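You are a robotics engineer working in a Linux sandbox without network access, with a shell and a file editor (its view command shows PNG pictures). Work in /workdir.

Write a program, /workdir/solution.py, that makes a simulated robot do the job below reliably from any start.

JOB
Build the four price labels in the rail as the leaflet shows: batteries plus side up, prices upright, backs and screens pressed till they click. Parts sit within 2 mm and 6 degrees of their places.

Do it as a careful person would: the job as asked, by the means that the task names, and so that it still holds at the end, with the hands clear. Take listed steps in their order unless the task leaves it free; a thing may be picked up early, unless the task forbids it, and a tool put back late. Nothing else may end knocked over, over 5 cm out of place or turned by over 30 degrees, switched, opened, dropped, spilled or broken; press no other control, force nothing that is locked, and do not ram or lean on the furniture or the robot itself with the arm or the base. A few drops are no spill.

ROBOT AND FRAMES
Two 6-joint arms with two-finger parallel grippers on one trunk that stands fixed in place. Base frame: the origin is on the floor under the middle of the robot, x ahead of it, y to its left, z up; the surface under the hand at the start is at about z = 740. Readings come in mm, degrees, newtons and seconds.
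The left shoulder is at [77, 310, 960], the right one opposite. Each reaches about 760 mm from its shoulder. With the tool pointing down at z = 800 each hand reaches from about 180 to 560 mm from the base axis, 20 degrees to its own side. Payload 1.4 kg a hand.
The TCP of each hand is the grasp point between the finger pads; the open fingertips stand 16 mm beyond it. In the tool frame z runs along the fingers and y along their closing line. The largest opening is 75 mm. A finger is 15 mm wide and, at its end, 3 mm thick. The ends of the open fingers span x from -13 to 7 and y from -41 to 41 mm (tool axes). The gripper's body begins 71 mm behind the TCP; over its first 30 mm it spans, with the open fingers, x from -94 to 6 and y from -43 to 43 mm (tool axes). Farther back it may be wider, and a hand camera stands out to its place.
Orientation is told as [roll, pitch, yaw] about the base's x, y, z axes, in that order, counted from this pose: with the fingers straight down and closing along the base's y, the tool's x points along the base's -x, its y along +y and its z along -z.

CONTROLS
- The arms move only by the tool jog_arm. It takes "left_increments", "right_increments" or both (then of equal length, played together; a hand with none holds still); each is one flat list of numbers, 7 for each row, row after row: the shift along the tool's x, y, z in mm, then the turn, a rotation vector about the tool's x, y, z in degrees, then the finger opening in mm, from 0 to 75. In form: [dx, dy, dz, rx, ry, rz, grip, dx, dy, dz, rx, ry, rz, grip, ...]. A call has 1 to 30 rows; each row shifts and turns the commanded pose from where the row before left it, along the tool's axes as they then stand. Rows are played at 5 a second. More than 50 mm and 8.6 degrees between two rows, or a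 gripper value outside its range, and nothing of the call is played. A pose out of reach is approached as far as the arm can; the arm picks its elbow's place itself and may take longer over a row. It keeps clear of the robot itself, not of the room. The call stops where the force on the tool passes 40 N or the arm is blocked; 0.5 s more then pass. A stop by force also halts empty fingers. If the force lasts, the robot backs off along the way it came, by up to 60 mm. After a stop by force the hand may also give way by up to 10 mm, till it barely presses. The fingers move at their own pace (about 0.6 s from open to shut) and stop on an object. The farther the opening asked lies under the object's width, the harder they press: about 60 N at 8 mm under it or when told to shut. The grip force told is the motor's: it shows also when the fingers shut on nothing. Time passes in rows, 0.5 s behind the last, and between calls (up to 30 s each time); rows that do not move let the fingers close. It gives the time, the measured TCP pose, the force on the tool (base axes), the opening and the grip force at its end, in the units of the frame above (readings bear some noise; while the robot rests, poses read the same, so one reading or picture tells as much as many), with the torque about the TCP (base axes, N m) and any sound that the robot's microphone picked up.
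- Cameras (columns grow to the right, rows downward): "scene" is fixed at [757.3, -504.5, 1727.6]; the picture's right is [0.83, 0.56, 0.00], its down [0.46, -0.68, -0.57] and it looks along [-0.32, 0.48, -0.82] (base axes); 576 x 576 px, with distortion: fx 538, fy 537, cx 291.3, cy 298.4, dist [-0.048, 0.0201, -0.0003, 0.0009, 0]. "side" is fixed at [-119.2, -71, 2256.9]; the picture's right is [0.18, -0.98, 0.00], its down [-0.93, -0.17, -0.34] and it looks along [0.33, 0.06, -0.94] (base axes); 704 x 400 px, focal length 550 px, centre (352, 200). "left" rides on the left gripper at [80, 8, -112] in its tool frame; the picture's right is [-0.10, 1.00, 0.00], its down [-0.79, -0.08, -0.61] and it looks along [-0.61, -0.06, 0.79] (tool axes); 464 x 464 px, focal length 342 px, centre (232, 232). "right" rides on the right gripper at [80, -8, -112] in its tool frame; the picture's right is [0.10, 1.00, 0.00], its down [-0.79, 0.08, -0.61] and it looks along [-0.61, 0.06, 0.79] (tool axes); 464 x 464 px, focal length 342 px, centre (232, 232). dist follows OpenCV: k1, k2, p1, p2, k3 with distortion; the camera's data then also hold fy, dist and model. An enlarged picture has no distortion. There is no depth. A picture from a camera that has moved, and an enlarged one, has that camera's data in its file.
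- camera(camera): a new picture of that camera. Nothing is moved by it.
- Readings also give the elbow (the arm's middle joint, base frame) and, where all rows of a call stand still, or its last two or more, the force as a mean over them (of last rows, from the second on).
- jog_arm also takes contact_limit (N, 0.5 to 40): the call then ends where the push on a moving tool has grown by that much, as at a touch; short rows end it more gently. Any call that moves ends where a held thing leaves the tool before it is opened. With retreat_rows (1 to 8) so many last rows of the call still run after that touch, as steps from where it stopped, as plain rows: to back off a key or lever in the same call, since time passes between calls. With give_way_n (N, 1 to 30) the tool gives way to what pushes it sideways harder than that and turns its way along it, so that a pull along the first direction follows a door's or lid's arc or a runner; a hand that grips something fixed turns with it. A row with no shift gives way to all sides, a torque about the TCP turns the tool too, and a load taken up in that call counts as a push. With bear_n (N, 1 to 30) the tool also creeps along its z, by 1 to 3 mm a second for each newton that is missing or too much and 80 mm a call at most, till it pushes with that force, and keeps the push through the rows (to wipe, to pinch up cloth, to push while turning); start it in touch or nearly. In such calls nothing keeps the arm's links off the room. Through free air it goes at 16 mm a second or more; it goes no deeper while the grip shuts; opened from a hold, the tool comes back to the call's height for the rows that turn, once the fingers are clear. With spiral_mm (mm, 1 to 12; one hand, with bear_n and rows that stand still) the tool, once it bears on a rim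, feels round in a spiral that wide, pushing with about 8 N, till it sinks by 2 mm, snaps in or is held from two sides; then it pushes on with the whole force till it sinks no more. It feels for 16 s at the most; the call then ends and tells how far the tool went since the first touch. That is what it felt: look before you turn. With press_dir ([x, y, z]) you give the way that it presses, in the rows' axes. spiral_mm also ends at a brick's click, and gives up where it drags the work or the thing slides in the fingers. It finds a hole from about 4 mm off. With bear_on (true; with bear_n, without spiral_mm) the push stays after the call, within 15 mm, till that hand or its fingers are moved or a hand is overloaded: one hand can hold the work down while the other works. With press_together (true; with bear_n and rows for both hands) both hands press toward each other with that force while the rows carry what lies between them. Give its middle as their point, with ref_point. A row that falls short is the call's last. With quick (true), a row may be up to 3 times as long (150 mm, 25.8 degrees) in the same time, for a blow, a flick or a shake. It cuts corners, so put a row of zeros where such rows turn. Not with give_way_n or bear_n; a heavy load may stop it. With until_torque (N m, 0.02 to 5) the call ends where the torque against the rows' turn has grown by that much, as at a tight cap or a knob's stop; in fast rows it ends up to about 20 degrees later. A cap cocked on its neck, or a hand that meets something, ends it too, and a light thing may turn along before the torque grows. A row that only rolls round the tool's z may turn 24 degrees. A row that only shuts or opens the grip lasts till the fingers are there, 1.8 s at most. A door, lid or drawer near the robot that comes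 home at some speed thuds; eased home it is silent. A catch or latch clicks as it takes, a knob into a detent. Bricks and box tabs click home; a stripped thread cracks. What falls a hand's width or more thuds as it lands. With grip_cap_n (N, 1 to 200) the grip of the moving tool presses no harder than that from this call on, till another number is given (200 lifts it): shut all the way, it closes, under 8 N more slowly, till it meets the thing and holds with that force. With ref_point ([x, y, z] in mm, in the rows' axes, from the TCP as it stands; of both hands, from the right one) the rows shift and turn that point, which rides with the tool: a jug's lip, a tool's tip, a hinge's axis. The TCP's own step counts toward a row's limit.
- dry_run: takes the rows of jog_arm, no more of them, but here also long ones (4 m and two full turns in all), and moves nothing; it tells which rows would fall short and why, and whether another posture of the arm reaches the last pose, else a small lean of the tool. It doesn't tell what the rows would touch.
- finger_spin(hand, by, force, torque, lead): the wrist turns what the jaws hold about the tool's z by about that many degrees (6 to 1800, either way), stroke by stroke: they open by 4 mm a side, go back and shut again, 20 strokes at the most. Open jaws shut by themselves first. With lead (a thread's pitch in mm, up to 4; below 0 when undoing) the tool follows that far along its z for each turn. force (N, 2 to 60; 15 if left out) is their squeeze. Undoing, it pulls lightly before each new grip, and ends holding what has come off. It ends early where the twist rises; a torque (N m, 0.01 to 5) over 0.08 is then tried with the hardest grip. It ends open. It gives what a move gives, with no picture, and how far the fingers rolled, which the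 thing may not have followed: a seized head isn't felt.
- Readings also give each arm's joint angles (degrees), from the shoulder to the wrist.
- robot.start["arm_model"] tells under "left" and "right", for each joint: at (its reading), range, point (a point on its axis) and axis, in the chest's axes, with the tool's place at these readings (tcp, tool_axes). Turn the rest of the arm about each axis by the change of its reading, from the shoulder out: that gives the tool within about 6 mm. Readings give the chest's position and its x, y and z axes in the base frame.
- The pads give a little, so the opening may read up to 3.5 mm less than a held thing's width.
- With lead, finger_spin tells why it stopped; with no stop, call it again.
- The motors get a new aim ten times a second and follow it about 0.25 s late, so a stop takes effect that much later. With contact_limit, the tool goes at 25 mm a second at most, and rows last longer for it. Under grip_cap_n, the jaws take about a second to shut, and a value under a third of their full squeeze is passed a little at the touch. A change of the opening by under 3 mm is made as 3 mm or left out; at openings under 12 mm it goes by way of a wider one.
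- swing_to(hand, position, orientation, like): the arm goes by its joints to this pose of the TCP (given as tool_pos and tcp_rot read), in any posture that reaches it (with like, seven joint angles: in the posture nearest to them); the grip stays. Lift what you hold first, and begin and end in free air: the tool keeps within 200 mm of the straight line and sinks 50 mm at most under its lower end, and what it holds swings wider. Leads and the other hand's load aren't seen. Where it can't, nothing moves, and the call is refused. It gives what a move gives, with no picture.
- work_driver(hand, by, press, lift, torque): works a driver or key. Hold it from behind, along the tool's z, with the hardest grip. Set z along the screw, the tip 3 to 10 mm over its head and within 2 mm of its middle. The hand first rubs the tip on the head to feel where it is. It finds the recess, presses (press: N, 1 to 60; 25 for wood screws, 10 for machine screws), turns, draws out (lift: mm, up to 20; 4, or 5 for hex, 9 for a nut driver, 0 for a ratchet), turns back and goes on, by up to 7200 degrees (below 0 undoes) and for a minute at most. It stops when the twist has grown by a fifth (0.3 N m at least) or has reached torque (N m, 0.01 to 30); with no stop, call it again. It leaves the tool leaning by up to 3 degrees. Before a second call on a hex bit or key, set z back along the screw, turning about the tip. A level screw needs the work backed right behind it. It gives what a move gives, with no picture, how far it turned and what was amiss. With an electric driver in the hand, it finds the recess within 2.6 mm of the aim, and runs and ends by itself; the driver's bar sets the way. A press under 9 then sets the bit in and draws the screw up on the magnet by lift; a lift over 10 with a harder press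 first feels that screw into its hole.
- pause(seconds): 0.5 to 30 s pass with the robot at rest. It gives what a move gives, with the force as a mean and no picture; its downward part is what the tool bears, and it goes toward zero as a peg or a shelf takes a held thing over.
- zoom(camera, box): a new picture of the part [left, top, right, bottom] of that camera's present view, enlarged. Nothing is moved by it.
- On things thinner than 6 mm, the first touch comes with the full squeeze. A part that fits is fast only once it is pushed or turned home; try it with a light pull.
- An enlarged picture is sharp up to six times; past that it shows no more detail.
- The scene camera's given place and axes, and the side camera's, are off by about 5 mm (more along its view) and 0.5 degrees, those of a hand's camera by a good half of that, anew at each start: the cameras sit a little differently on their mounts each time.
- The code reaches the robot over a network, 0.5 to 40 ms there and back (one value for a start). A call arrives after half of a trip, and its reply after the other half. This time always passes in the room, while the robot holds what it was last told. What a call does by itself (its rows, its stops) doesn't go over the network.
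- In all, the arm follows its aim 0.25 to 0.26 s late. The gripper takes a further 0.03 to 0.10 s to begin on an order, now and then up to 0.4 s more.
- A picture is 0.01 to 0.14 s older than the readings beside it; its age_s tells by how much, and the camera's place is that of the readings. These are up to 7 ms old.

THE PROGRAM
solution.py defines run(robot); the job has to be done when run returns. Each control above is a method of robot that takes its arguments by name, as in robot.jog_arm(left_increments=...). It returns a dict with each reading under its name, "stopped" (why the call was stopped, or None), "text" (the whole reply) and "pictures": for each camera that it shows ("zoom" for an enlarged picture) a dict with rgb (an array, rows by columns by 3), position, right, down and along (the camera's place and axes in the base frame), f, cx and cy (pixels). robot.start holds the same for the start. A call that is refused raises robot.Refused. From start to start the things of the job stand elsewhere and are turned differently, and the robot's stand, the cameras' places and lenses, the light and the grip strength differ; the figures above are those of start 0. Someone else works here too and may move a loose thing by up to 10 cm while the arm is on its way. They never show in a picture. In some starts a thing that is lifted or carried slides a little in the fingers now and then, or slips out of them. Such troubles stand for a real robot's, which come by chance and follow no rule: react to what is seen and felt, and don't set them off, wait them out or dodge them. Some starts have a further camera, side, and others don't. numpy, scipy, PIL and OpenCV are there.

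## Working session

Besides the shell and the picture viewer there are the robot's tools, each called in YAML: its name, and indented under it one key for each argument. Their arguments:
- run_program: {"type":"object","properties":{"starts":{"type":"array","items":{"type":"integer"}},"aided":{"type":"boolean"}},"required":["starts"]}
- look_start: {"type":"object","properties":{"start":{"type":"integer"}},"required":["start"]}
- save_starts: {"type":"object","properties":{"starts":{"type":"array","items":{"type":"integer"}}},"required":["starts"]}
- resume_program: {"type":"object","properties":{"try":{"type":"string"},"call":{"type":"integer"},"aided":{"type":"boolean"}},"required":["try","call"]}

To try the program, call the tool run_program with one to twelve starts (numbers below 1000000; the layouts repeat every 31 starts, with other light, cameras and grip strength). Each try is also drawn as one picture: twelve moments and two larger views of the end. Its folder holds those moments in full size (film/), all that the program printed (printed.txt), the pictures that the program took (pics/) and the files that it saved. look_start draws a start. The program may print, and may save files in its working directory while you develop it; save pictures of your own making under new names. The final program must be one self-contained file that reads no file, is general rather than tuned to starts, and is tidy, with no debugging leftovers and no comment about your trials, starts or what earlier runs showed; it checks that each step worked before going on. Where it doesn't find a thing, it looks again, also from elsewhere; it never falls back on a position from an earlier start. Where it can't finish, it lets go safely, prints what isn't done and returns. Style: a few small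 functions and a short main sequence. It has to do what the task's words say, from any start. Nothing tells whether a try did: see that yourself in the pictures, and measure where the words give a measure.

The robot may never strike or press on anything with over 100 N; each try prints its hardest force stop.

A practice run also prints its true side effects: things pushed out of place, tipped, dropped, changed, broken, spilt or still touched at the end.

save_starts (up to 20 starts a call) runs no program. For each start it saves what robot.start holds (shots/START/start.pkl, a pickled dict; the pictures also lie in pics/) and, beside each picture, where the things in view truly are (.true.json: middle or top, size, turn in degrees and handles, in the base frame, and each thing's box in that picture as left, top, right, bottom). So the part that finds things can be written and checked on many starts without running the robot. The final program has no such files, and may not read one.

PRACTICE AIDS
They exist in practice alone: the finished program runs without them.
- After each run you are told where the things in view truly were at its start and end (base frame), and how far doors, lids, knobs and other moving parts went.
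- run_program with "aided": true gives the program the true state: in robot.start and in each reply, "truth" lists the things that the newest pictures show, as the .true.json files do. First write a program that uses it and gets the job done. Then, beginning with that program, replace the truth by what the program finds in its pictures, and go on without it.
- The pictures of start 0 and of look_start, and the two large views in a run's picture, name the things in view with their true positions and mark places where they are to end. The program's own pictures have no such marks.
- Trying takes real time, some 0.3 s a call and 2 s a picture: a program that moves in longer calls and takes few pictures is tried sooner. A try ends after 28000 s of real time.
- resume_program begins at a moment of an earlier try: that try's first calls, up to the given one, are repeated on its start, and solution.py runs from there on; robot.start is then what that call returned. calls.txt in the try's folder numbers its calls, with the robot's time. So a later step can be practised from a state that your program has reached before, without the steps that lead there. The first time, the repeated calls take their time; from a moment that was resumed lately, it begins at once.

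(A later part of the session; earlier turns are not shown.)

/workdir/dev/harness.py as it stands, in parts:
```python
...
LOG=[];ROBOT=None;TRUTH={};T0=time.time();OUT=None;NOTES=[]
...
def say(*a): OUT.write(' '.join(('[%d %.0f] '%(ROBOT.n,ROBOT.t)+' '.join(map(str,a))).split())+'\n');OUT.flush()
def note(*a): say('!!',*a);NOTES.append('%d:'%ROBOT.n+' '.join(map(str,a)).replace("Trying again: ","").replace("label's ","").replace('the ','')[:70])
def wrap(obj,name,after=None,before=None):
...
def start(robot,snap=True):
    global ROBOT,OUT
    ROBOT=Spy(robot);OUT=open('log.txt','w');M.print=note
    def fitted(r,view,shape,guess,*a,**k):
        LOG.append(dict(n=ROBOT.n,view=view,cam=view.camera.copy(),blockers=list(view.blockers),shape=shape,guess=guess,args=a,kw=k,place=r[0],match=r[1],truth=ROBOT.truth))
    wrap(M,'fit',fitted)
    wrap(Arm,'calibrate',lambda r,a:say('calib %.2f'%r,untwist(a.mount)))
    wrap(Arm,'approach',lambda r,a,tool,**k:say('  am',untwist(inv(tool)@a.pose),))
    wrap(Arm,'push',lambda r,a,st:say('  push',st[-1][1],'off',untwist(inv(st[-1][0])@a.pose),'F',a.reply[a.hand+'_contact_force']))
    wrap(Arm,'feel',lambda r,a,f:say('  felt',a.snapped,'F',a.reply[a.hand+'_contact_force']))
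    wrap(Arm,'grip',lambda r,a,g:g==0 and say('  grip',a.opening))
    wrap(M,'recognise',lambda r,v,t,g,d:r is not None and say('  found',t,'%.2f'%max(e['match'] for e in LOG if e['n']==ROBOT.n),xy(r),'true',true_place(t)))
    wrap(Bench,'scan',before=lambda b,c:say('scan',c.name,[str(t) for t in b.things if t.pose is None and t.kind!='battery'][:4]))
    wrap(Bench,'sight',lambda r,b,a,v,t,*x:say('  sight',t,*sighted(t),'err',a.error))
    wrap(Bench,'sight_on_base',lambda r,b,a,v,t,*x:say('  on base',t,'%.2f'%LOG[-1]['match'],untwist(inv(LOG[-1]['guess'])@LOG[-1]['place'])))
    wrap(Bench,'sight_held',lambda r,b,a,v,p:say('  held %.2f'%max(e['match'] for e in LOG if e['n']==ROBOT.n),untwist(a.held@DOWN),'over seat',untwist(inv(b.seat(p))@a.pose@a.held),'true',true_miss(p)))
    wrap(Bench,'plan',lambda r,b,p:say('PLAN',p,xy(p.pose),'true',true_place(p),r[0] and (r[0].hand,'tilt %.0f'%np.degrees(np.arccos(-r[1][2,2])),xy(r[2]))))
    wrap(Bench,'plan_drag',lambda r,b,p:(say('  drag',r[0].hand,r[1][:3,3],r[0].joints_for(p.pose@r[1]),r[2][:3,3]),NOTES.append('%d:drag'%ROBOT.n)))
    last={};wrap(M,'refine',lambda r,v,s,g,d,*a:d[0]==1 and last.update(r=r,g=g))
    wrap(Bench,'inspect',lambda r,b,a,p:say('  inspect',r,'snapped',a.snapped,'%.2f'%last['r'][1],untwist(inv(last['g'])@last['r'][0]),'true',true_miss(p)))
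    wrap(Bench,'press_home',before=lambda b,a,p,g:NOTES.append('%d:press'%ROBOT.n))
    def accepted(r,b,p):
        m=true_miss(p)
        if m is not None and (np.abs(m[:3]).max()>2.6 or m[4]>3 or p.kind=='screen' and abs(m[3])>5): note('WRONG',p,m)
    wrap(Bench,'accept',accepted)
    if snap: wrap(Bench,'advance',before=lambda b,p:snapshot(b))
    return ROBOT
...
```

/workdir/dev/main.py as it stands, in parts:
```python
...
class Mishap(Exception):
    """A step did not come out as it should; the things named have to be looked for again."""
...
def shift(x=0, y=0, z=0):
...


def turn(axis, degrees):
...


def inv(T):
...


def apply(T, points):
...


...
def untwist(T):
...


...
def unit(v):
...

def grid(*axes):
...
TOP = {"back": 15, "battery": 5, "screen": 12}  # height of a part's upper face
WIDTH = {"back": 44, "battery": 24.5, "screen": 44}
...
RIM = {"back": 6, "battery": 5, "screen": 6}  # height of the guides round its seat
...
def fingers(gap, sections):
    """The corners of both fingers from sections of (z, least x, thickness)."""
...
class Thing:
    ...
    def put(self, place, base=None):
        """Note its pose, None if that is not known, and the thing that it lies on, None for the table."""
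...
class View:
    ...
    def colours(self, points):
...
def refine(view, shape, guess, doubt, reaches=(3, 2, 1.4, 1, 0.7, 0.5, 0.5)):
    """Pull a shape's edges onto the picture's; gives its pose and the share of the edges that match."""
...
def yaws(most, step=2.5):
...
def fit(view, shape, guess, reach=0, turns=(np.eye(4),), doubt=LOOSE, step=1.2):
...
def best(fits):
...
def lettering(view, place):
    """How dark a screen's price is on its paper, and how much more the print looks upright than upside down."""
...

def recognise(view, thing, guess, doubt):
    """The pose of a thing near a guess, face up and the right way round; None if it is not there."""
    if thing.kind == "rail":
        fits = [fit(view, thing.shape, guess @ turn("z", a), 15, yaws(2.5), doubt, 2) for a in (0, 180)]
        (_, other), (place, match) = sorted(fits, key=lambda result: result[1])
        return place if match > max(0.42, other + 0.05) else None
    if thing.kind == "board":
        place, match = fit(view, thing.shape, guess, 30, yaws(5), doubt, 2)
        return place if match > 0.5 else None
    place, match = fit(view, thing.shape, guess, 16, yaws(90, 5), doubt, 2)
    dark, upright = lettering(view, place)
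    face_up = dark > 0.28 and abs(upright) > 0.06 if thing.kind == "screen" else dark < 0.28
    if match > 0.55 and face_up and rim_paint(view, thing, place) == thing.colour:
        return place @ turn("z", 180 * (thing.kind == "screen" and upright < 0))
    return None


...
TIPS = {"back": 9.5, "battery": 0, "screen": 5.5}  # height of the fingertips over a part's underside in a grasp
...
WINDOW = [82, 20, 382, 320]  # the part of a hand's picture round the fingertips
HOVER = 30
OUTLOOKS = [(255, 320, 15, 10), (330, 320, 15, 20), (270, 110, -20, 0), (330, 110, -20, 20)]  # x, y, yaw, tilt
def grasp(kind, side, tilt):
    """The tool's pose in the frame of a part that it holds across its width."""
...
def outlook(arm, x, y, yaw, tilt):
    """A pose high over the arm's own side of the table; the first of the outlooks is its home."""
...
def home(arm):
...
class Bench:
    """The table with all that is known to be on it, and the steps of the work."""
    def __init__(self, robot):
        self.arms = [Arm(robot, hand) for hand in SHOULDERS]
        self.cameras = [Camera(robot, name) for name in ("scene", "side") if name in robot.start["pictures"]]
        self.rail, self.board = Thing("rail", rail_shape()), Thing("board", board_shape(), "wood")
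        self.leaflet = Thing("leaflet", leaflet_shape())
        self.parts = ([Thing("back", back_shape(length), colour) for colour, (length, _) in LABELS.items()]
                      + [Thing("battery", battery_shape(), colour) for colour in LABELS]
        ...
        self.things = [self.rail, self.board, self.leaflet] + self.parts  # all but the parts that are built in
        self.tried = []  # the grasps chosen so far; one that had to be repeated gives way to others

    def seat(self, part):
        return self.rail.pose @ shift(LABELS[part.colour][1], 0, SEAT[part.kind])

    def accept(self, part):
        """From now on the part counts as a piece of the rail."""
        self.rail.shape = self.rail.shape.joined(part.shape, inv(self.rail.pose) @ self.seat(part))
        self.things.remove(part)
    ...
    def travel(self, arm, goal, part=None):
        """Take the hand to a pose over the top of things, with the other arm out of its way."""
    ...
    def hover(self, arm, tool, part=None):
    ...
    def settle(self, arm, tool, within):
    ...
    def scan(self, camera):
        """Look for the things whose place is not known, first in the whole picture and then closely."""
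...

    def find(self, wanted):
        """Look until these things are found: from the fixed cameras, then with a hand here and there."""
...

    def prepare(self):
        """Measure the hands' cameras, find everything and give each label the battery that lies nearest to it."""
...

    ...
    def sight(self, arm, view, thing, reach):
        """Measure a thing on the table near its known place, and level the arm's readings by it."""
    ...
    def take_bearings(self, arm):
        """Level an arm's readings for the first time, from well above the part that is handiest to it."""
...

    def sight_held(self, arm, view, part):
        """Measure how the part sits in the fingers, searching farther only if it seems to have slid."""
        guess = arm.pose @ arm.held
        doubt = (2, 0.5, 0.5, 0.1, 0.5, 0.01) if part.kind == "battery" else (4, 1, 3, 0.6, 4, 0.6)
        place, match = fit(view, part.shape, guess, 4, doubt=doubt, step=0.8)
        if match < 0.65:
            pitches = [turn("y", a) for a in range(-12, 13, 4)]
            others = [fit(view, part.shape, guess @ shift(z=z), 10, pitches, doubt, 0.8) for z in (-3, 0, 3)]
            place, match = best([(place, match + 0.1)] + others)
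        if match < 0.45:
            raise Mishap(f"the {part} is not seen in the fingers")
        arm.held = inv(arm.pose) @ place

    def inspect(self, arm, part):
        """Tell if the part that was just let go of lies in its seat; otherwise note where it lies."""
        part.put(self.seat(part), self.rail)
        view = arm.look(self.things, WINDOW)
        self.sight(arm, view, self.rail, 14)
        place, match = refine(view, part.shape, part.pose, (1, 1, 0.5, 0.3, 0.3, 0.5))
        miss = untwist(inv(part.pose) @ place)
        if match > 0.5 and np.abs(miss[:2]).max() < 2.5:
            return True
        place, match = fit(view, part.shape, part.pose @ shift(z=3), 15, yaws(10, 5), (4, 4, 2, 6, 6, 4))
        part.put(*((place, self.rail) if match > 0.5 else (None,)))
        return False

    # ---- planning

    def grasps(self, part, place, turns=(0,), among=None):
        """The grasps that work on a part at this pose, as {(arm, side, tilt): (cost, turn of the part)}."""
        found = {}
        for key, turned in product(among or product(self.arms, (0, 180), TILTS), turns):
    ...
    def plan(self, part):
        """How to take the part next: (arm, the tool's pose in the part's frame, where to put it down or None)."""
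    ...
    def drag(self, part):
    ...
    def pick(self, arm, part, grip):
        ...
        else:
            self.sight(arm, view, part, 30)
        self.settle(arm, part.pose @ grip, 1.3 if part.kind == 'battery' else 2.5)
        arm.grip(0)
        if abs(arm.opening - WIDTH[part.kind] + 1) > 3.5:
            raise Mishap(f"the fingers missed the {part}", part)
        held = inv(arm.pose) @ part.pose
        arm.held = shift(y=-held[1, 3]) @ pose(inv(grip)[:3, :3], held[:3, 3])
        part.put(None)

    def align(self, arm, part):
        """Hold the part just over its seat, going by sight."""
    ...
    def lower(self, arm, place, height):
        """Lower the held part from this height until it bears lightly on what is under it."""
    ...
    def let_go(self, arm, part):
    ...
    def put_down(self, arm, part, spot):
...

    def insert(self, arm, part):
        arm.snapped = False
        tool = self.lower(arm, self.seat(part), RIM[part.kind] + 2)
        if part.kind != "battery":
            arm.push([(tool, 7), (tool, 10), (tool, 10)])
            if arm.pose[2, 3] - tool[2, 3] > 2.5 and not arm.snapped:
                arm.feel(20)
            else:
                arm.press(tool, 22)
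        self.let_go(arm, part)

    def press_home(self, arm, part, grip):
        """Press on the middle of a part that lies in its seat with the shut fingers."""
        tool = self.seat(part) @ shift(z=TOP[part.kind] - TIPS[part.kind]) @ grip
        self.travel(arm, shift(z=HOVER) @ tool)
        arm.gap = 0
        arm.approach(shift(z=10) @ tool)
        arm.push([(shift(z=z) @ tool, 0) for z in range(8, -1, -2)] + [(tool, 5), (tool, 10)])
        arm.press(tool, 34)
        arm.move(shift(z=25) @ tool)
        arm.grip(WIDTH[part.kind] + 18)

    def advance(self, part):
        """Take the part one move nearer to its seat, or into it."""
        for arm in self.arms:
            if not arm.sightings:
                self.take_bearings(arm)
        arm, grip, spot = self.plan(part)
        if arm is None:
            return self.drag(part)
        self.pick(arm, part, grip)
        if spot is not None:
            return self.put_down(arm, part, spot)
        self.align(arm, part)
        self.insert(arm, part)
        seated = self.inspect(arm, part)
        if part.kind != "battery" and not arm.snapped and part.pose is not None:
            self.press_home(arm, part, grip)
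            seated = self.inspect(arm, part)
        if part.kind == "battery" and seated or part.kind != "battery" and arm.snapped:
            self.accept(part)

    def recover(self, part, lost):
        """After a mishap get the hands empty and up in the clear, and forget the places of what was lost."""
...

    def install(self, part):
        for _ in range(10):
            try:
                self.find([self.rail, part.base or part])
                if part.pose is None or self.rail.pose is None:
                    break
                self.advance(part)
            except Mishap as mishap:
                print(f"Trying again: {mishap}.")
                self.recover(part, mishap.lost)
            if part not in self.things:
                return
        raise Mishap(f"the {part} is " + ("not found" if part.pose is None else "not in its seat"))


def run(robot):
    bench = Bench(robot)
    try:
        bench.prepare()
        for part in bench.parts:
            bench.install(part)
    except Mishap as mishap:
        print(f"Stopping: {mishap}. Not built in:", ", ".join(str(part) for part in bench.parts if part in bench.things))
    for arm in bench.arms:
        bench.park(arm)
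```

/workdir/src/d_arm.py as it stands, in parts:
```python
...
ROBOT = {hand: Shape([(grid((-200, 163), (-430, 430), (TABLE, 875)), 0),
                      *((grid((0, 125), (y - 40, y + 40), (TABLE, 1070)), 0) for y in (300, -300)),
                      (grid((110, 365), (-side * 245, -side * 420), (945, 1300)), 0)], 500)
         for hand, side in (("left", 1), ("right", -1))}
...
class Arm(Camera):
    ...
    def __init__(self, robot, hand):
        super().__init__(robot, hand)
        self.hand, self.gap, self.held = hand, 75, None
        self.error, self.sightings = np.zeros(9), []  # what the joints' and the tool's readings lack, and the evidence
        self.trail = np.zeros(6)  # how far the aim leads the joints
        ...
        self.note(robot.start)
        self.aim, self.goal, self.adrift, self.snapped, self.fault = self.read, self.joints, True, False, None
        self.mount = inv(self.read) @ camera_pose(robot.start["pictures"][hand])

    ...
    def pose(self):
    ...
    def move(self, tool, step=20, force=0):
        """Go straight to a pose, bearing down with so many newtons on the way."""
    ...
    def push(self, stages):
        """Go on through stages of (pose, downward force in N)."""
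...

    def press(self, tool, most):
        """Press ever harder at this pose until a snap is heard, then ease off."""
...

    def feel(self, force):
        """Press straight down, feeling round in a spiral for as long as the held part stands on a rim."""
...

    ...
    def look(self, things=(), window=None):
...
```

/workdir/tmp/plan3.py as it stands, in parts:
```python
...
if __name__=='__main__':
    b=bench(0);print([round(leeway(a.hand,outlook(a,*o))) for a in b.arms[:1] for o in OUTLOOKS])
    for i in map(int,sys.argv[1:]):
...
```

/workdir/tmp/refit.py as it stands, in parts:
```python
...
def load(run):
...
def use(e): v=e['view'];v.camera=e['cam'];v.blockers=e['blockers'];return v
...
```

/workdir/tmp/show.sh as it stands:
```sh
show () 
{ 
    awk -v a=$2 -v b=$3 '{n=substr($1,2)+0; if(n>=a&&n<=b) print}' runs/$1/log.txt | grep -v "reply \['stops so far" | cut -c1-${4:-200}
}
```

```bash
cd /workdir; source tmp/show.sh; grep -n "PLAN red" runs/030_start5/log.txt | cut -c1-60; grep -h -E "push 10|heard|felt|inspect" runs/030_start5/log.txt | cut -c1-150 | awk 'NR>8' | head -60; echo S8; show 030_start8 212 227 230
```

```text
69:[85 166] PLAN red label's back [321.3 -93.7 740.2 -96.8] 
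156:[172 367] PLAN red label's battery [ 565.2 -109.8 756.6 
175:[190 409] PLAN red label's battery [ 464.3 -162.4 773.7 
249:[259 555] PLAN red label's screen [ 320.3 -483.9 740. -3
[100 203] push 10 off [ 0.2 0.6 -0.5 -0. -0.2 0.7] F [-0.5, 0.8, 13.8]
[101 204] reply ['heard: snap']
[105 208] inspect True snapped True 0.62 [-0.5 0.6 0.5 0. 0. -0.2] true [ 0. 0. 0. -1. 0.]
[128 264] push 10 off [-1.5 0.1 -2.2 -0.2 -0.2 0.4] F [0.2, 0.2, 15.6]
[130 266] reply ['heard: snap']
[134 270] inspect True snapped True 0.57 [-0.5 -0. 0.2 0. -0.1 -0.6] true [ 0. 0. 0. 179. 0.]
[153 318] inspect True snapped False 0.53 [ 0.3 -0.4 0.1 0. 0. -0. ] true [ 0. 0. 0. -30. 0.]
[172 367] inspect True snapped False 0.60 [ 0.2 0.1 -0. 0. 0. -0. ] true [ 0. 0. 0. 89. 0.]
[190 409] inspect False snapped False 0.47 [-0.5 0.2 0.1 -0. -0. -0. ] true [-1. 0. 0. 78. 0.]
[195 424] reply ['heard: pop']
[206 442] inspect True snapped False 0.63 [ 0. -0.3 0. -0. 0. 0. ] true [ 0. 0. 1. 86. 0.]
[221 479] inspect True snapped False 0.73 [ 0.1 0.2 -0. 0. -0. -0. ] true [ 0. 0. 0. -166. 0.]
[233 506] push 10 off [ 1.3 -0.5 0.6 0. 0.1 0.3] F [-2.8, -1.8, 13.2]
[234 507] reply ['heard: snap']
[238 510] inspect True snapped True 0.80 [-0.2 -0.3 -0. 0.2 0.1 -0. ] true [ 0. 0. 0. -1. 0.]
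[253 549] push 10 off [ 0.9 1.2 -1.3 0.1 0. 0.5] F [-8.2, -3.0, 13.7]
[255 552] reply ['heard: snap']
[259 555] inspect True snapped True 0.83 [ 0.1 -0.6 0.3 -0. -0.1 -0.4] true [0. 0. 0. 0. 0.]
[271 585] reply ['heard: snap']
[271 585] push 10 off [-0.8 -0.4 -0.7 0.2 0.3 0.3] F [0.3, -0.5, 13.3]
[275 589] inspect True snapped True 0.88 [-0. -0.4 0.1 0. 0. -0. ] true [0. 0. 2. 0. 0.]
[302 647] push 10 off [-0.1 -0.2 -4.8 0. 0.1 0.4] F [-2.5, -0.3, 15.7]
[303 652] reply stopped in row 1 (right hand): it sank and bears again, or is held from two sides; the commanded pose is now the measured one ['the ri
[303 652] felt True F [8.4, -1.8, 0.9]
[307 656] inspect True snapped True 0.60 [-0. 0.1 0.3 0. 0. -0.3] true [ 0. 0. 0. -1. 0.]
S8
[212 449] held 0.73 [ 1.5 -0.3 21. 0. 30. -0. ] over seat [5.2 0.6 6.1 0.1 0. 0.1] true [ 1. 0.9 7. -61. 0. ]
[212 449] sight rail 0.64 [ 0. -0.1 0.2 0. 0. 0. ] err [ 0.2 0.2 -0.1 -4.9 1.6 1.9 -23.9 3.5 3.3]
[213 452] am [-1.3 -1.1 0.5 0.2 -0.1 -0. ]
[214 455] am [ 0.1 -0.4 -1.3 -0.1 0. -0.2]
[215 455] held 0.74 [ 1.5 -0.3 21. 0. 30. -0. ] over seat [-0.7 -0.3 10.1 -0. 0. 0.2] true [ -5. -0.4 12. -61. 0. ]
[215 455] sight rail 0.64 [ 0. -0.1 -0.1 0. 0. -0. ] err [ 0.2 0.2 -0.1 -4.9 1.5 1.9 -24. 3.4 3.1]
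[216 457] push 3 off [-0.8 1.1 -3.1 -0.3 0. 0.2] F [0.9, 0.6, 8.1]
[219 460] sight rail 0.62 [-0. 0.6 0.8 0. -0. -0.1] err [ 0.2 0.1 -0.1 -4.8 1.5 1.8 -24. 3.5 2.7]
[219 460] inspect False snapped False 0.23 [ 0.2 0.1 0.1 -0. -0. 0. ] true [ -4. 1.7 -1. -62. 15. ]
[219 460] PLAN red label's battery [463.7 52.9 774.8 -82.5] true [([476.0, 247.0, 774.0], 132.0, 1), ([471.0, 143.0, 774.0], 63.0, 0), ([469.0, 49.0, 776.0], -154.0, 15), ([579.0, -2.0, 759.0], -87.0, 0)] ('left', 'tilt 20', None)
[221 465] am [-0.9 0.4 0.4 -0. -0. 0.5]
[222 465] sight rail 0.62 [ 0. -0.1 -0.8 0. 0. 0. ] err [ 0.2 0.1 -0.1 -4.8 1.5 1.8 -24.1 3.4 2.6]
[222 465] on base red label's battery 0.58 [ 1.6 -0.3 0. -0. -0. -0. ]
[223 469] am [ 0.3 0.5 -0.5 -0.1 -0.1 -0. ]
[224 470] grip 22.6
[225 472] reply stopped in row 4 (left hand): the held thing left the tool; the commanded pose is now the measured one []
[225 472] !! Trying again: the left arm stopped in row 4 (left hand): the held thing left the tool; the commanded pose is now the measured one.
```

```bash
cd /workdir; source tmp/show.sh; show 030_start8 198 212 170 | grep -v " am "; python tmp/ov.py 030_start8 3 440 206 209 212 215 219 222 2>&1 | tail -3
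```

```text
[198 415] held 0.68 [ 3. -0.3 14.2 -0. -12. -0. ] over seat [-1.2 -0.1 8.9 -0.1 -0.1 -0. ] true [ -1.1 1.4 5. 153. 10. ]
[198 415] sight rail 0.73 [-0.1 -0.1 1.6 0. 0. -0.1] err [ 0.1 0.2 -0.1 -5.1 1.5 1.8 -25.2 3.8 2.7]
[199 417] push 3 off [ 2.1 0.5 -3.9 -0.3 0.9 0.5] F [-1.2, 1.3, 6.7]
[202 420] sight rail 0.66 [ 0.4 0.7 -0. 0. 0. 0. ] err [ 0.1 0.2 -0.1 -5.1 1.6 1.8 -25.4 4.2 2.9]
[202 420] inspect True snapped False 0.85 [ 0.2 -0.2 0. -0. 0. 0. ] true [ -0. 0.4 0. 155. 0. ]
[202 420] PLAN red label's battery [572.5 56.2 757.3 -26.7] true [([476.0, 247.0, 774.0], 132.0, 1), ([471.0, 143.0, 774.0], 63.0, 0), ([576.0, 58.0, 759.0], -87.0, 0), (
[205 435] sight board 0.71 [-1.3 0.7 1.4 -0. 0. 0.3] err [ 0.2 0.3 -0.1 -4.9 1.7 1.9 -23.8 4. 3.3]
[205 435] on base red label's battery 0.63 [-1.2 0.4 -0. 0. 0. 0. ]
[207 439] grip 22.6
[210 445] held 0.71 [ 4.5 0. 15.8 0. 30. -0. ] over seat [ 0.3 0.2 20.6 0.2 0.1 -0.1] true [ 1. 1.8 21. -61. 0. ]
[210 445] sight rail 0.63 [ 0.9 -1.5 -1.8 0. 0. -0.1] err [ 0.2 0.3 -0.1 -4.9 1.6 1.9 -23.8 3.6 3.5]
[212 449] held 0.73 [ 1.5 -0.3 21. 0. 30. -0. ] over seat [5.2 0.6 6.1 0.1 0. 0.1] true [ 1. 0.9 7. -61. 0. ]
[212 449] sight rail 0.64 [ 0. -0.1 0.2 0. 0. 0. ] err [ 0.2 0.2 -0.1 -4.9 1.6 1.9 -23.9 3.5 3.3]
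    E=[e for e in L if e['n']==n];sc=size/E[0]['view'].rgb.shape[0];im=draw(E[0],sc);best={}
                                          ~^^^
IndexError: list index out of range
```

View /workdir/tmp/m.png

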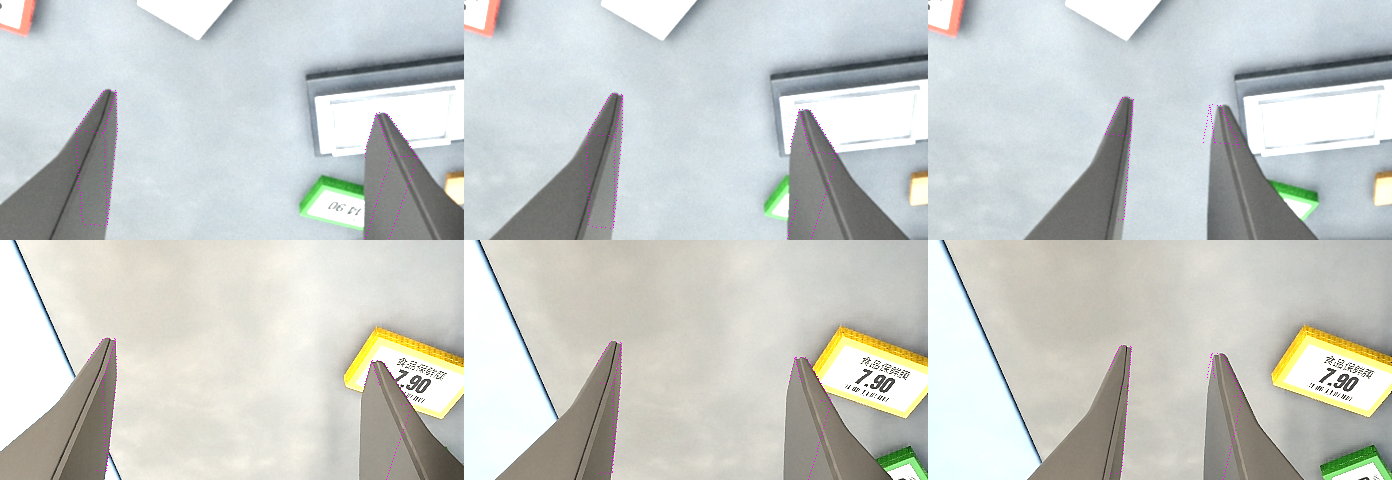

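```bash
cd /workdir; python tmp/ov.py 030_start8 3 440 198 210 212 215 219 222 2>&1 | tail -3
```

```text
(no output)
```

View /workdir/tmp/m.png

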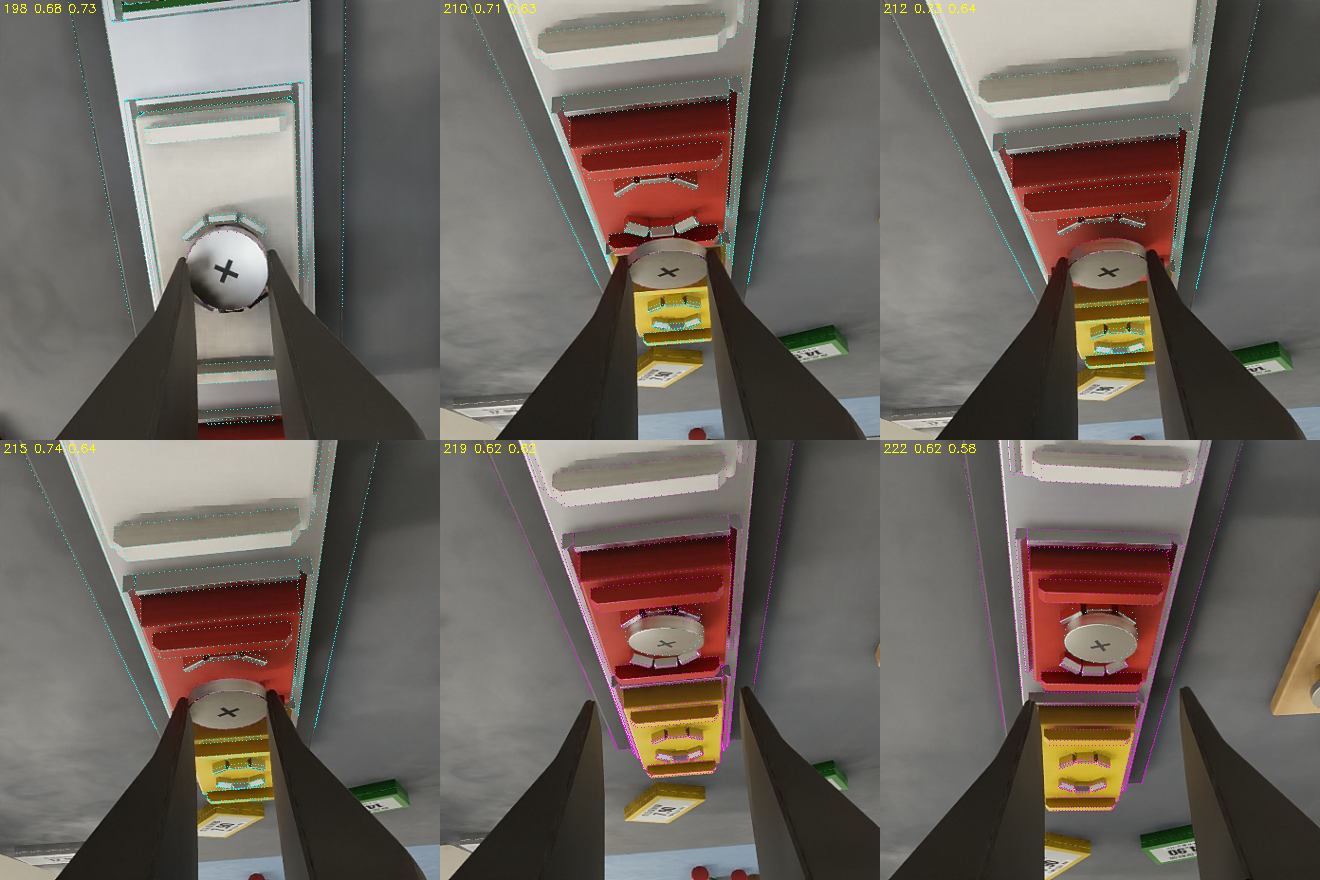

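```bash
cd /workdir; source tmp/show.sh; show 030_start24 188 206 140 | grep -v "sight rail"; grep -h "push 10" runs/030*/log.txt | awk '{print $8}' | tr '\n' ' '; echo;  grep -h -A2 "push 10" runs/030*/log.txt | grep -c felt; grep -h "felt" runs/030*/log.txt | cut -c1-30
```

```text
[189 406] am [-1.3 -0.1 -0.7 0.2 -0.4 0.3]
[190 406] sight green label's screen 0.94 [-2. -0.4 -1.7 0.7 -0.7 0.1] err [-0.2 0.3 0.1 0.2 -0.3 0.3 4.2 -4.1 2.6]
[191 408] am [ 0.5 -0.4 0.7 -0.3 0. 0.1]
[192 410] grip 43.2
[194 415] am [-0.8 -0.6 -1.7 0.2 -0.2 0.1]
[195 415] held 0.96 [ 3.2 0. 20.3 0. 0.9 -0. ] over seat [ 0.4 -0.4 23.1 -0.2 0.7 -0.1] true [ 2.6 0.5 24. -1. 0. ]
[196 419] am [-0.4 -0.3 -1.2 0.3 0. -0.3]
[197 419] held 0.85 [ 3.8 -0.3 19.3 0. 1.6 -0.1] over seat [-0.3 -0.8 12.2 -0.3 0.7 0.3] true [ 0.7 0.8 10. 0. 1. ]
[198 422] am [-0. 0.5 1.5 -0. -0.1 0.3]
[199 424] am [-0.2 -0.3 0.8 -0. 0. -0.2]
[200 424] held 0.84 [-0.7 -0.4 18.9 0. 2. -0.1] over seat [ 4.7 -0.4 9.8 0. 0.4 0.3] true [ 0.5 -0.2 7. 0. 1. ]
[201 427] am [ 0.8 -0.7 -1.1 0.2 -0.1 0. ]
[202 429] am [-0.8 0.1 -0.3 -0. 0. 0.1]
[203 429] held 0.77 [-0.9 -0.8 17.4 0.1 -1.9 -0.1] over seat [ 1. -0.2 11.8 -0. -3.9 -0.2] true [-2.3 1.2 3. -1. 3. ]
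[204 433] am [-1.1 -0.8 -0.2 0. 0.3 0.2]
[205 433] held 0.83 [ 2.1 -1. 19.5 -0.1 -0.9 0. ] over seat [-2.1 -1.1 8.2 0.1 1.4 -0.2] true [ 0.7 0.8 2. -1. 1. ]
[206 436] am [ 1.2 0.1 -0.6 0.1 -0.2 -0.1]
[206 436] !! Trying again: the green label's screen can't be lined up with its seat.
-1.6 -1.1 -0.3 0.1 0.8 0.4 -2.5 2. -0.1 1.3 -0.9 -0.2 -3.2 0.4 -2.8 -0.3 -2.6 3.3 -3.3 -3.7 0.6 -2.2 -0.5 1.2 -0.7 -4.8 -0.7 -1.3 -0.6 -0.1 3.1 
4
[117 254] felt True F [-5.0, 3
[265 563] felt True F [-4.7, -
[303 640] felt True F [1.2, 1.
[303 652] felt True F [8.4, -1
```

```bash
cd /workdir; source tmp/show.sh; show 030_start24 195 206 170 | grep "sight rail"; python tmp/ov.py 030_start24 3 440 195 197 200 
```

```text
[195 415] sight rail 0.68 [-2.3 0.1 -1.6 -0. 0. 0.1] err [-0.2 0.2 0.1 0.3 -0.4 0.4 4.7 -3.7 2.3]
[197 419] sight rail 0.64 [ 0. -0.4 -0.6 -0. 0. 0.1] err [-0.2 0.2 0.1 0.3 -0.5 0.4 4.8 -3.9 2.1]
[200 424] sight rail 0.63 [ 0.2 -0.1 -0.4 -0. 0. -0.1] err [-0.2 0.2 0.1 0.4 -0.5 0.4 4.9 -4.3 2. ]
[203 429] sight rail 0.61>0.61 [ 0.1 0.7 0.6 -0. 0. 0.1] err [-0.2 0.1 0.1 0.4 -0.5 0.4 5.1 -4.3 1.8]
[205 433] sight rail 0.68 [-0.2 -0.4 -0.6 -0. 0. -0.1] err [-0.2 0.1 0.1 0.5 -0.5 0.4 5.1 -4.4 1.7]
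```

View /workdir/tmp/m.png

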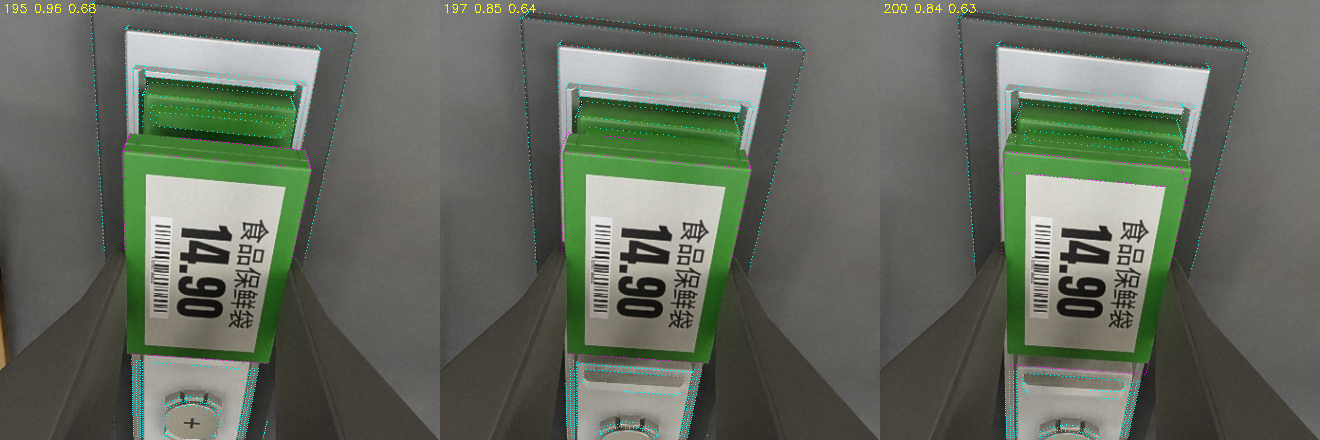

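```bash
cd /workdir; cat > tmp/ncc.py <<'E'
from refit import *
import re
def face(view,shape,top,place):
    x,y=(np.arange(-h,h,0.4) for h in 0.7*shape.corners.max(0)[:2])
    grey=view.colours(apply(place,grid(x,y,[top]))).sum(1).reshape(len(x),-1)
    return unit((cv2.GaussianBlur(grey,(0,0),1)-cv2.GaussianBlur(grey,(0,0),4)).ravel())
for run in ('030_start24','030_start5','030_start8'):
    L=load(run);txt=open(f'runs/{run}/log.txt').read().split('\n');out=[];first=None
    for l in txt:
        if 'PLAN' in l: first=None;name=l.split()[3][0]+l.split()[5][:3]
        if '] held' in l:
            n=int(l.split()[0][1:]);e=[e for e in L if e['n']==n][0];v=use(e);top={5:5,21:15,12:12}[round(e['shape'].corners[:,2].max())]
            if first is None:
                first=inv(v.camera)@e['place'];f0=face(v,e['shape'],top,v.camera@first);out.append('| '+name+'(%.2f)'%(f0@face(v,e['shape'],top,v.camera@first@shift(0.8))))
            else: out.append('%.2f'%(f0@face(v,e['shape'],top,v.camera@first)))
    print(' '.join(out))
E
python tmp/ncc.py
```

```text
| gbac(0.69) 1.00 | wbac(0.89) 0.98 | rbac(0.66) 1.00 | ybac(0.63) 0.98 0.99 | gbat(0.61) 0.96 | wbat(0.63) 0.99 | rbat(0.56) 1.00 | ybat(0.59) 1.00 | gscr(0.49) 1.00 1.00 0.37 0.87 | gscr(0.49) 1.00 1.00 | wscr(0.52) 1.00 | rscr(0.54) 1.00 | yscr(0.54) 1.00
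| gbac(0.65) 0.99 | wbac(0.81) 0.98 0.98 | rbac(0.73) 1.00 1.00 | ybac(0.69) 0.99 | gbat(0.58) 0.99 0.99 | wbat(0.78) 0.99 0.99 0.99 | rbat(0.67) 1.00 | rbat(0.82) 0.98 0.99 | ybat(0.61) 0.99 | gscr(0.63) 1.00 | wscr(0.58) 1.00 1.00 | rscr(0.59) 1.00 | yscr(0.57) 1.00 1.00
| gbac(0.67) 1.00 | wbac(0.86) 0.99 | rbac(0.59) 1.00 | ybac(0.68) 1.00 | gbat(0.56) 1.00 | wbat(0.56) 0.99 0.99 | wbat(0.48) 0.69 0.79 | wbat(0.61) 0.91 | rbat(0.59) 1.00 1.00
```

```bash
cd /workdir; python - <<'E'
import re
def rep(a,b):
    global s
    assert a in s,a
    s=s.replace(a,b)
def between(a,b,new):
    global s
    i=s.index(a);j=s.index(b,i);s=s[:i]+new+s[j:]
p='src/cc_spot.py';s=open(p).read()
rep('''def recognise(''','''def face(view, part, place):
    """The fine pattern on a part's upper face, as a unit vector."""
    x, y = (np.arange(-half, half, 0.4) for half in 0.7 * part.shape.corners.max(0)[:2])
    grey = view.colours(apply(place, grid(x, y, [TOP[part.kind]]))).sum(1).reshape(len(x), -1)
    return unit((cv2.GaussianBlur(grey, (0, 0), 1) - cv2.GaussianBlur(grey, (0, 0), 4)).ravel())


def recognise(''')
open(p,'w').write(s)

p='src/d_arm.py';s=open(p).read()
rep('''        self.hand, self.gap, self.held = hand, 75, None
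''','''        self.hand, self.gap, self.clicks = hand, 75, 0
        self.held, self.face = None, None  # the pose of the part in the fingers, and how it looked there
''')
rep("self.aim, self.goal, self.adrift, self.snapped, self.fault = self.read, self.joints, True, False, None","self.aim, self.goal, self.adrift, self.fault = self.read, self.joints, True, None")
rep('''        for sound in re.findall(r"\\b(snap|pop)\\b", reply.get("text", "").partition("heard:")[2]):
            self.snapped = sound == "snap"
''','''        sounds = reply.get("text", "").partition("heard:")[2]
        self.clicks += sounds.count("snap") - sounds.count("pop")
''')
between("    def press(self","    def feel(",'''    def press(self, tool, most, clicks):
        """Press ever harder at this pose until so many clicks are heard, then ease off."""
        clicks += self.clicks
        for force in range(16, most + 1, 6):
            if self.clicks < clicks:
                self.push([(tool, force - 3), (tool, force), (tool, force)])
        self.push([(tool, 8), (tool, 0)])

''')
open(p,'w').write(s)
p='src/a_geometry.py';s=open(p).read();rep("import re\n","");open(p,'w').write(s)

p='src/f_job.py';s=open(p).read()
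rep('''gives way to others
''','''gives way to others
        self.clicks = 0  # how many the parts taken up so far have to give

    @property
    def due(self):
        """How many clicks have yet to be heard."""
        return max(0, self.clicks - sum(arm.clicks for arm in self.arms))
''')
between("    def find(self","    def prepare(",'''    def find(self, wanted, outlooks=OUTLOOKS):
        """Look until these things are found: from the fixed cameras, then with a hand here and there."""
        for spot, arm in [(None, None)] + list(product(outlooks, self.arms)):
            if all(thing.pose is not None for thing in wanted):
                return
            if arm:
                self.travel(arm, outlook(arm, *spot))
            for camera in self.cameras + [arm] * bool(arm):
                if any(thing.pose is None for thing in wanted):
                    self.scan(camera)

''')
between("    def sight_held(self","    # ---- planning",'''    def sight_held(self, arm, view, part):
        """Measure how the part sits in the fingers, unless it looks just as it did before."""
        guess, eye = arm.pose @ arm.held, view.camera[:3, 3]
        if arm.face is not None and arm.face @ face(view, part, guess) > 0.9:
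            return
        if part.kind == "battery":  # too small to show its distance
            place, match = fit(view, part.shape, guess, 4, doubt=(4, 1, 0.01, 0.01, 0.01, 0.01), step=0.8)
            place[:3, 3] = eye + unit(place[:3, 3] - eye) * np.linalg.norm(guess[:3, 3] - eye)
        else:
            doubt, pitches = (4, 1, 3, 0.6, 4, 0.6), [turn("y", a) for a in range(-12, 13, 4)]
            place, match = refine(view, part.shape, guess, doubt, (1.4, 1, 0.7, 0.5, 0.5))
            if match < 0.75:
                others = [fit(view, part.shape, guess @ shift(z=z), 10, pitches, doubt, 0.8) for z in (-3, 0, 3)]
                place, match = best([(place, match + 0.1)] + others)
        if match < 0.4:
            raise Mishap(f"the {part} is not seen in the fingers")
        arm.held, arm.face = inv(arm.pose) @ place, face(view, part, place)

    def inspect(self, arm, part, least):
        """Tell if the part is seen in its seat; otherwise note where it lies, if it lies near."""
        part.put(self.seat(part), self.rail)
        view = arm.look(self.things, WINDOW)
        self.sight(arm, view, self.rail, 14)
        place, match = refine(view, part.shape, part.pose, (1, 1, 0.5, 0.3, 0.3, 0.5))
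        if match > least and np.abs(untwist(inv(part.pose) @ place)[:2]).max() < 2:
            return True
        place, match = fit(view, part.shape, part.pose @ shift(z=3), 20, yaws(15, 5), (4, 4, 2, 6, 6, 4))
        part.put(*((place, self.rail) if match > 0.5 else (None,)))
        return False

''')
rep('''            self.sight(arm, view, part, 30)
        self.settle(arm, part.pose @ grip, 1.3 if part.kind == 'battery' else 2.5)''','''            self.sight(arm, view, part, 30)
        if part.kind == "screen" and lettering(view, part.pose)[1] < -0.03:
            part.put(part.pose @ turn("z", 180), part.base)
            raise Mishap(f"the {part} lies the other way round")
        self.settle(arm, part.pose @ grip, 1.3 if part.kind == "battery" else 2.5)''')
rep('''        arm.held = shift(y=-held[1, 3]) @ pose(inv(grip)[:3, :3], held[:3, 3])
        part.put(None)
''','''        arm.held, arm.face = shift(y=-held[1, 3]) @ pose(inv(grip)[:3, :3], held[:3, 3]), None
        part.put(None)
        self.sight_held(arm, arm.look(self.things, WINDOW), part)
''')
between("    def insert(self","    def recover(",'''    def insert(self, arm, part):
        tool = self.lower(arm, self.seat(part), RIM[part.kind] + 2)
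        if part.kind != "battery":
            arm.push([(tool, 7), (tool, 10), (tool, 10)])
            if self.due and arm.pose[2, 3] - tool[2, 3] > 2.5:
                arm.feel(20)
            else:
                arm.press(tool, 22, self.due)
        self.let_go(arm, part)

    def press_home(self, arm, part, grip):
        """Press on the middle of a part that lies in its seat with the shut fingers."""
        tool = self.seat(part) @ shift(z=TOP[part.kind] - TIPS[part.kind]) @ grip
        arm.gap = 0
        self.settle(arm, shift(z=10) @ tool, 4)
        arm.push([(shift(z=z) @ tool, 0) for z in range(8, -1, -2)] + [(tool, 5), (tool, 10)])
        arm.press(tool, 34, self.due)
        arm.move(shift(z=25) @ tool)
        arm.grip(WIDTH[part.kind] + 18)

    def review(self, part):
        """Look at a part's seat from above and press the part if it lies there loosely; tell if it is home."""
        puts = self.grasps(part, self.seat(part))
        if not puts:
            raise Mishap(f"the seat of the {part} is out of reach")
        arm, side, tilt = min(puts, key=lambda key: puts[key][0] + key[2] / 10)
        grip, arm.gap = grasp(part.kind, side, tilt), WIDTH[part.kind] + 18
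        self.hover(arm, shift(z=HOVER + 10) @ self.seat(part) @ grip)
        if not self.inspect(arm, part, 0.45):
            return False
        if self.due:
            self.press_home(arm, part, grip)
        return not self.due

    def advance(self, part):
        """Take the part one move nearer to its seat, or into it; tell if it is home."""
        self.find([part.base or part], [])
        self.find([self.rail])
        if self.rail.pose is None:
            raise Mishap("the rail is not found")
        for arm in self.arms:
            if not arm.sightings:
                self.take_bearings(arm)
        if (part.pose is None or part.base is self.rail) and self.review(part):
            return True
        self.find([part.base or part])
        if part.pose is None:
            raise Mishap(f"the {part} is not found")
        arm, grip, spot = self.plan(part)
        if arm is None:
            return self.drag(part)
        self.pick(arm, part, grip)
        if spot is not None:
            return self.put_down(arm, part, spot)
        self.align(arm, part)
        self.insert(arm, part)
        return (self.inspect(arm, part, 0.62) or part.kind != "battery") and not self.due

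''')
between("    def install(self","def run(",'''    def install(self, part):
        """Build the part in; tell if that has worked."""
        self.clicks = max(self.clicks, sum(arm.clicks for arm in self.arms)) + (part.kind != "battery")
        mishaps = []
        for _ in range(12):
            try:
                if self.advance(part):
                    self.accept(part)
                    return True
            except Mishap as mishap:
                print(f"Mishap: {mishap}.")
                self.recover(part, mishap.lost)
                mishaps.append(str(mishap))
                if mishaps.count(str(mishap)) > (1 if "not found" in str(mishap) else 4):
                    break
        return False


''')
between("def run(","    for arm in bench.arms:\n        bench.park",'''def run(robot):
    bench = Bench(robot)
    try:
        bench.prepare()
        all(bench.install(part) for part in bench.parts)
    except Mishap as mishap:
        print(f"Stopping: {mishap}.")
    left = [str(part) for part in bench.parts if part in bench.things]
    if left:
        print("Not built in:", ", ".join(left))
''')
open(p,'w').write(s)

p='dev/harness.py';s=open(p).read()
rep("say('  felt',a.snapped,","say('  felt',a.clicks,")
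rep("lambda r,b,a,p:say('  inspect',r,'snapped',a.snapped,","lambda r,b,a,p,*x:say('  inspect',r,'due',b.due,")
rep("say('  held %.2f'%max(e['match'] for e in LOG if e['n']==ROBOT.n),","say('  held',ALL.get(ROBOT.n,'same'),")
rep("last={};wrap(M,'refine',lambda r,v,s,g,d,*a:d[0]==1 and last.update(r=r,g=g))","last={};wrap(M,'refine',lambda r,v,s,g,d,*a:(d[0]==1 and last.update(r=r,g=g),d[1]==1 and ALL.update({ROBOT.n:max(ALL.get(ROBOT.n,0),round(float(r[1]),2))})))")
rep("LOG=[];","LOG=[];ALL={};")
rep('replace("Trying again: ","")','replace("Mishap: ","")')
rep("    wrap(Bench,'press_home'","    wrap(Bench,'review',before=lambda b,p:(say('review',p),NOTES.append('%d:review %s'%(ROBOT.n,p.kind))))\n    wrap(Bench,'press_home'")
open(p,'w').write(s)
E
./build.sh; sed -i 's/round(leeway(a.hand,outlook(a,\*o)))/round(a.leeway(outlook(a,*o)))/' tmp/plan3.py; python tmp/plan3.py 0; python -m pyflakes dev/main.py 2>&1 | head
```

```text
[8, 28, 8, 28]
0 l20 l30 l0 l0 r0 l0 l0 l0 r20>r0 r10 D(2,6|140,0 t20)r30 r0>l0 11s
python3.13: No module named pyflakes
```

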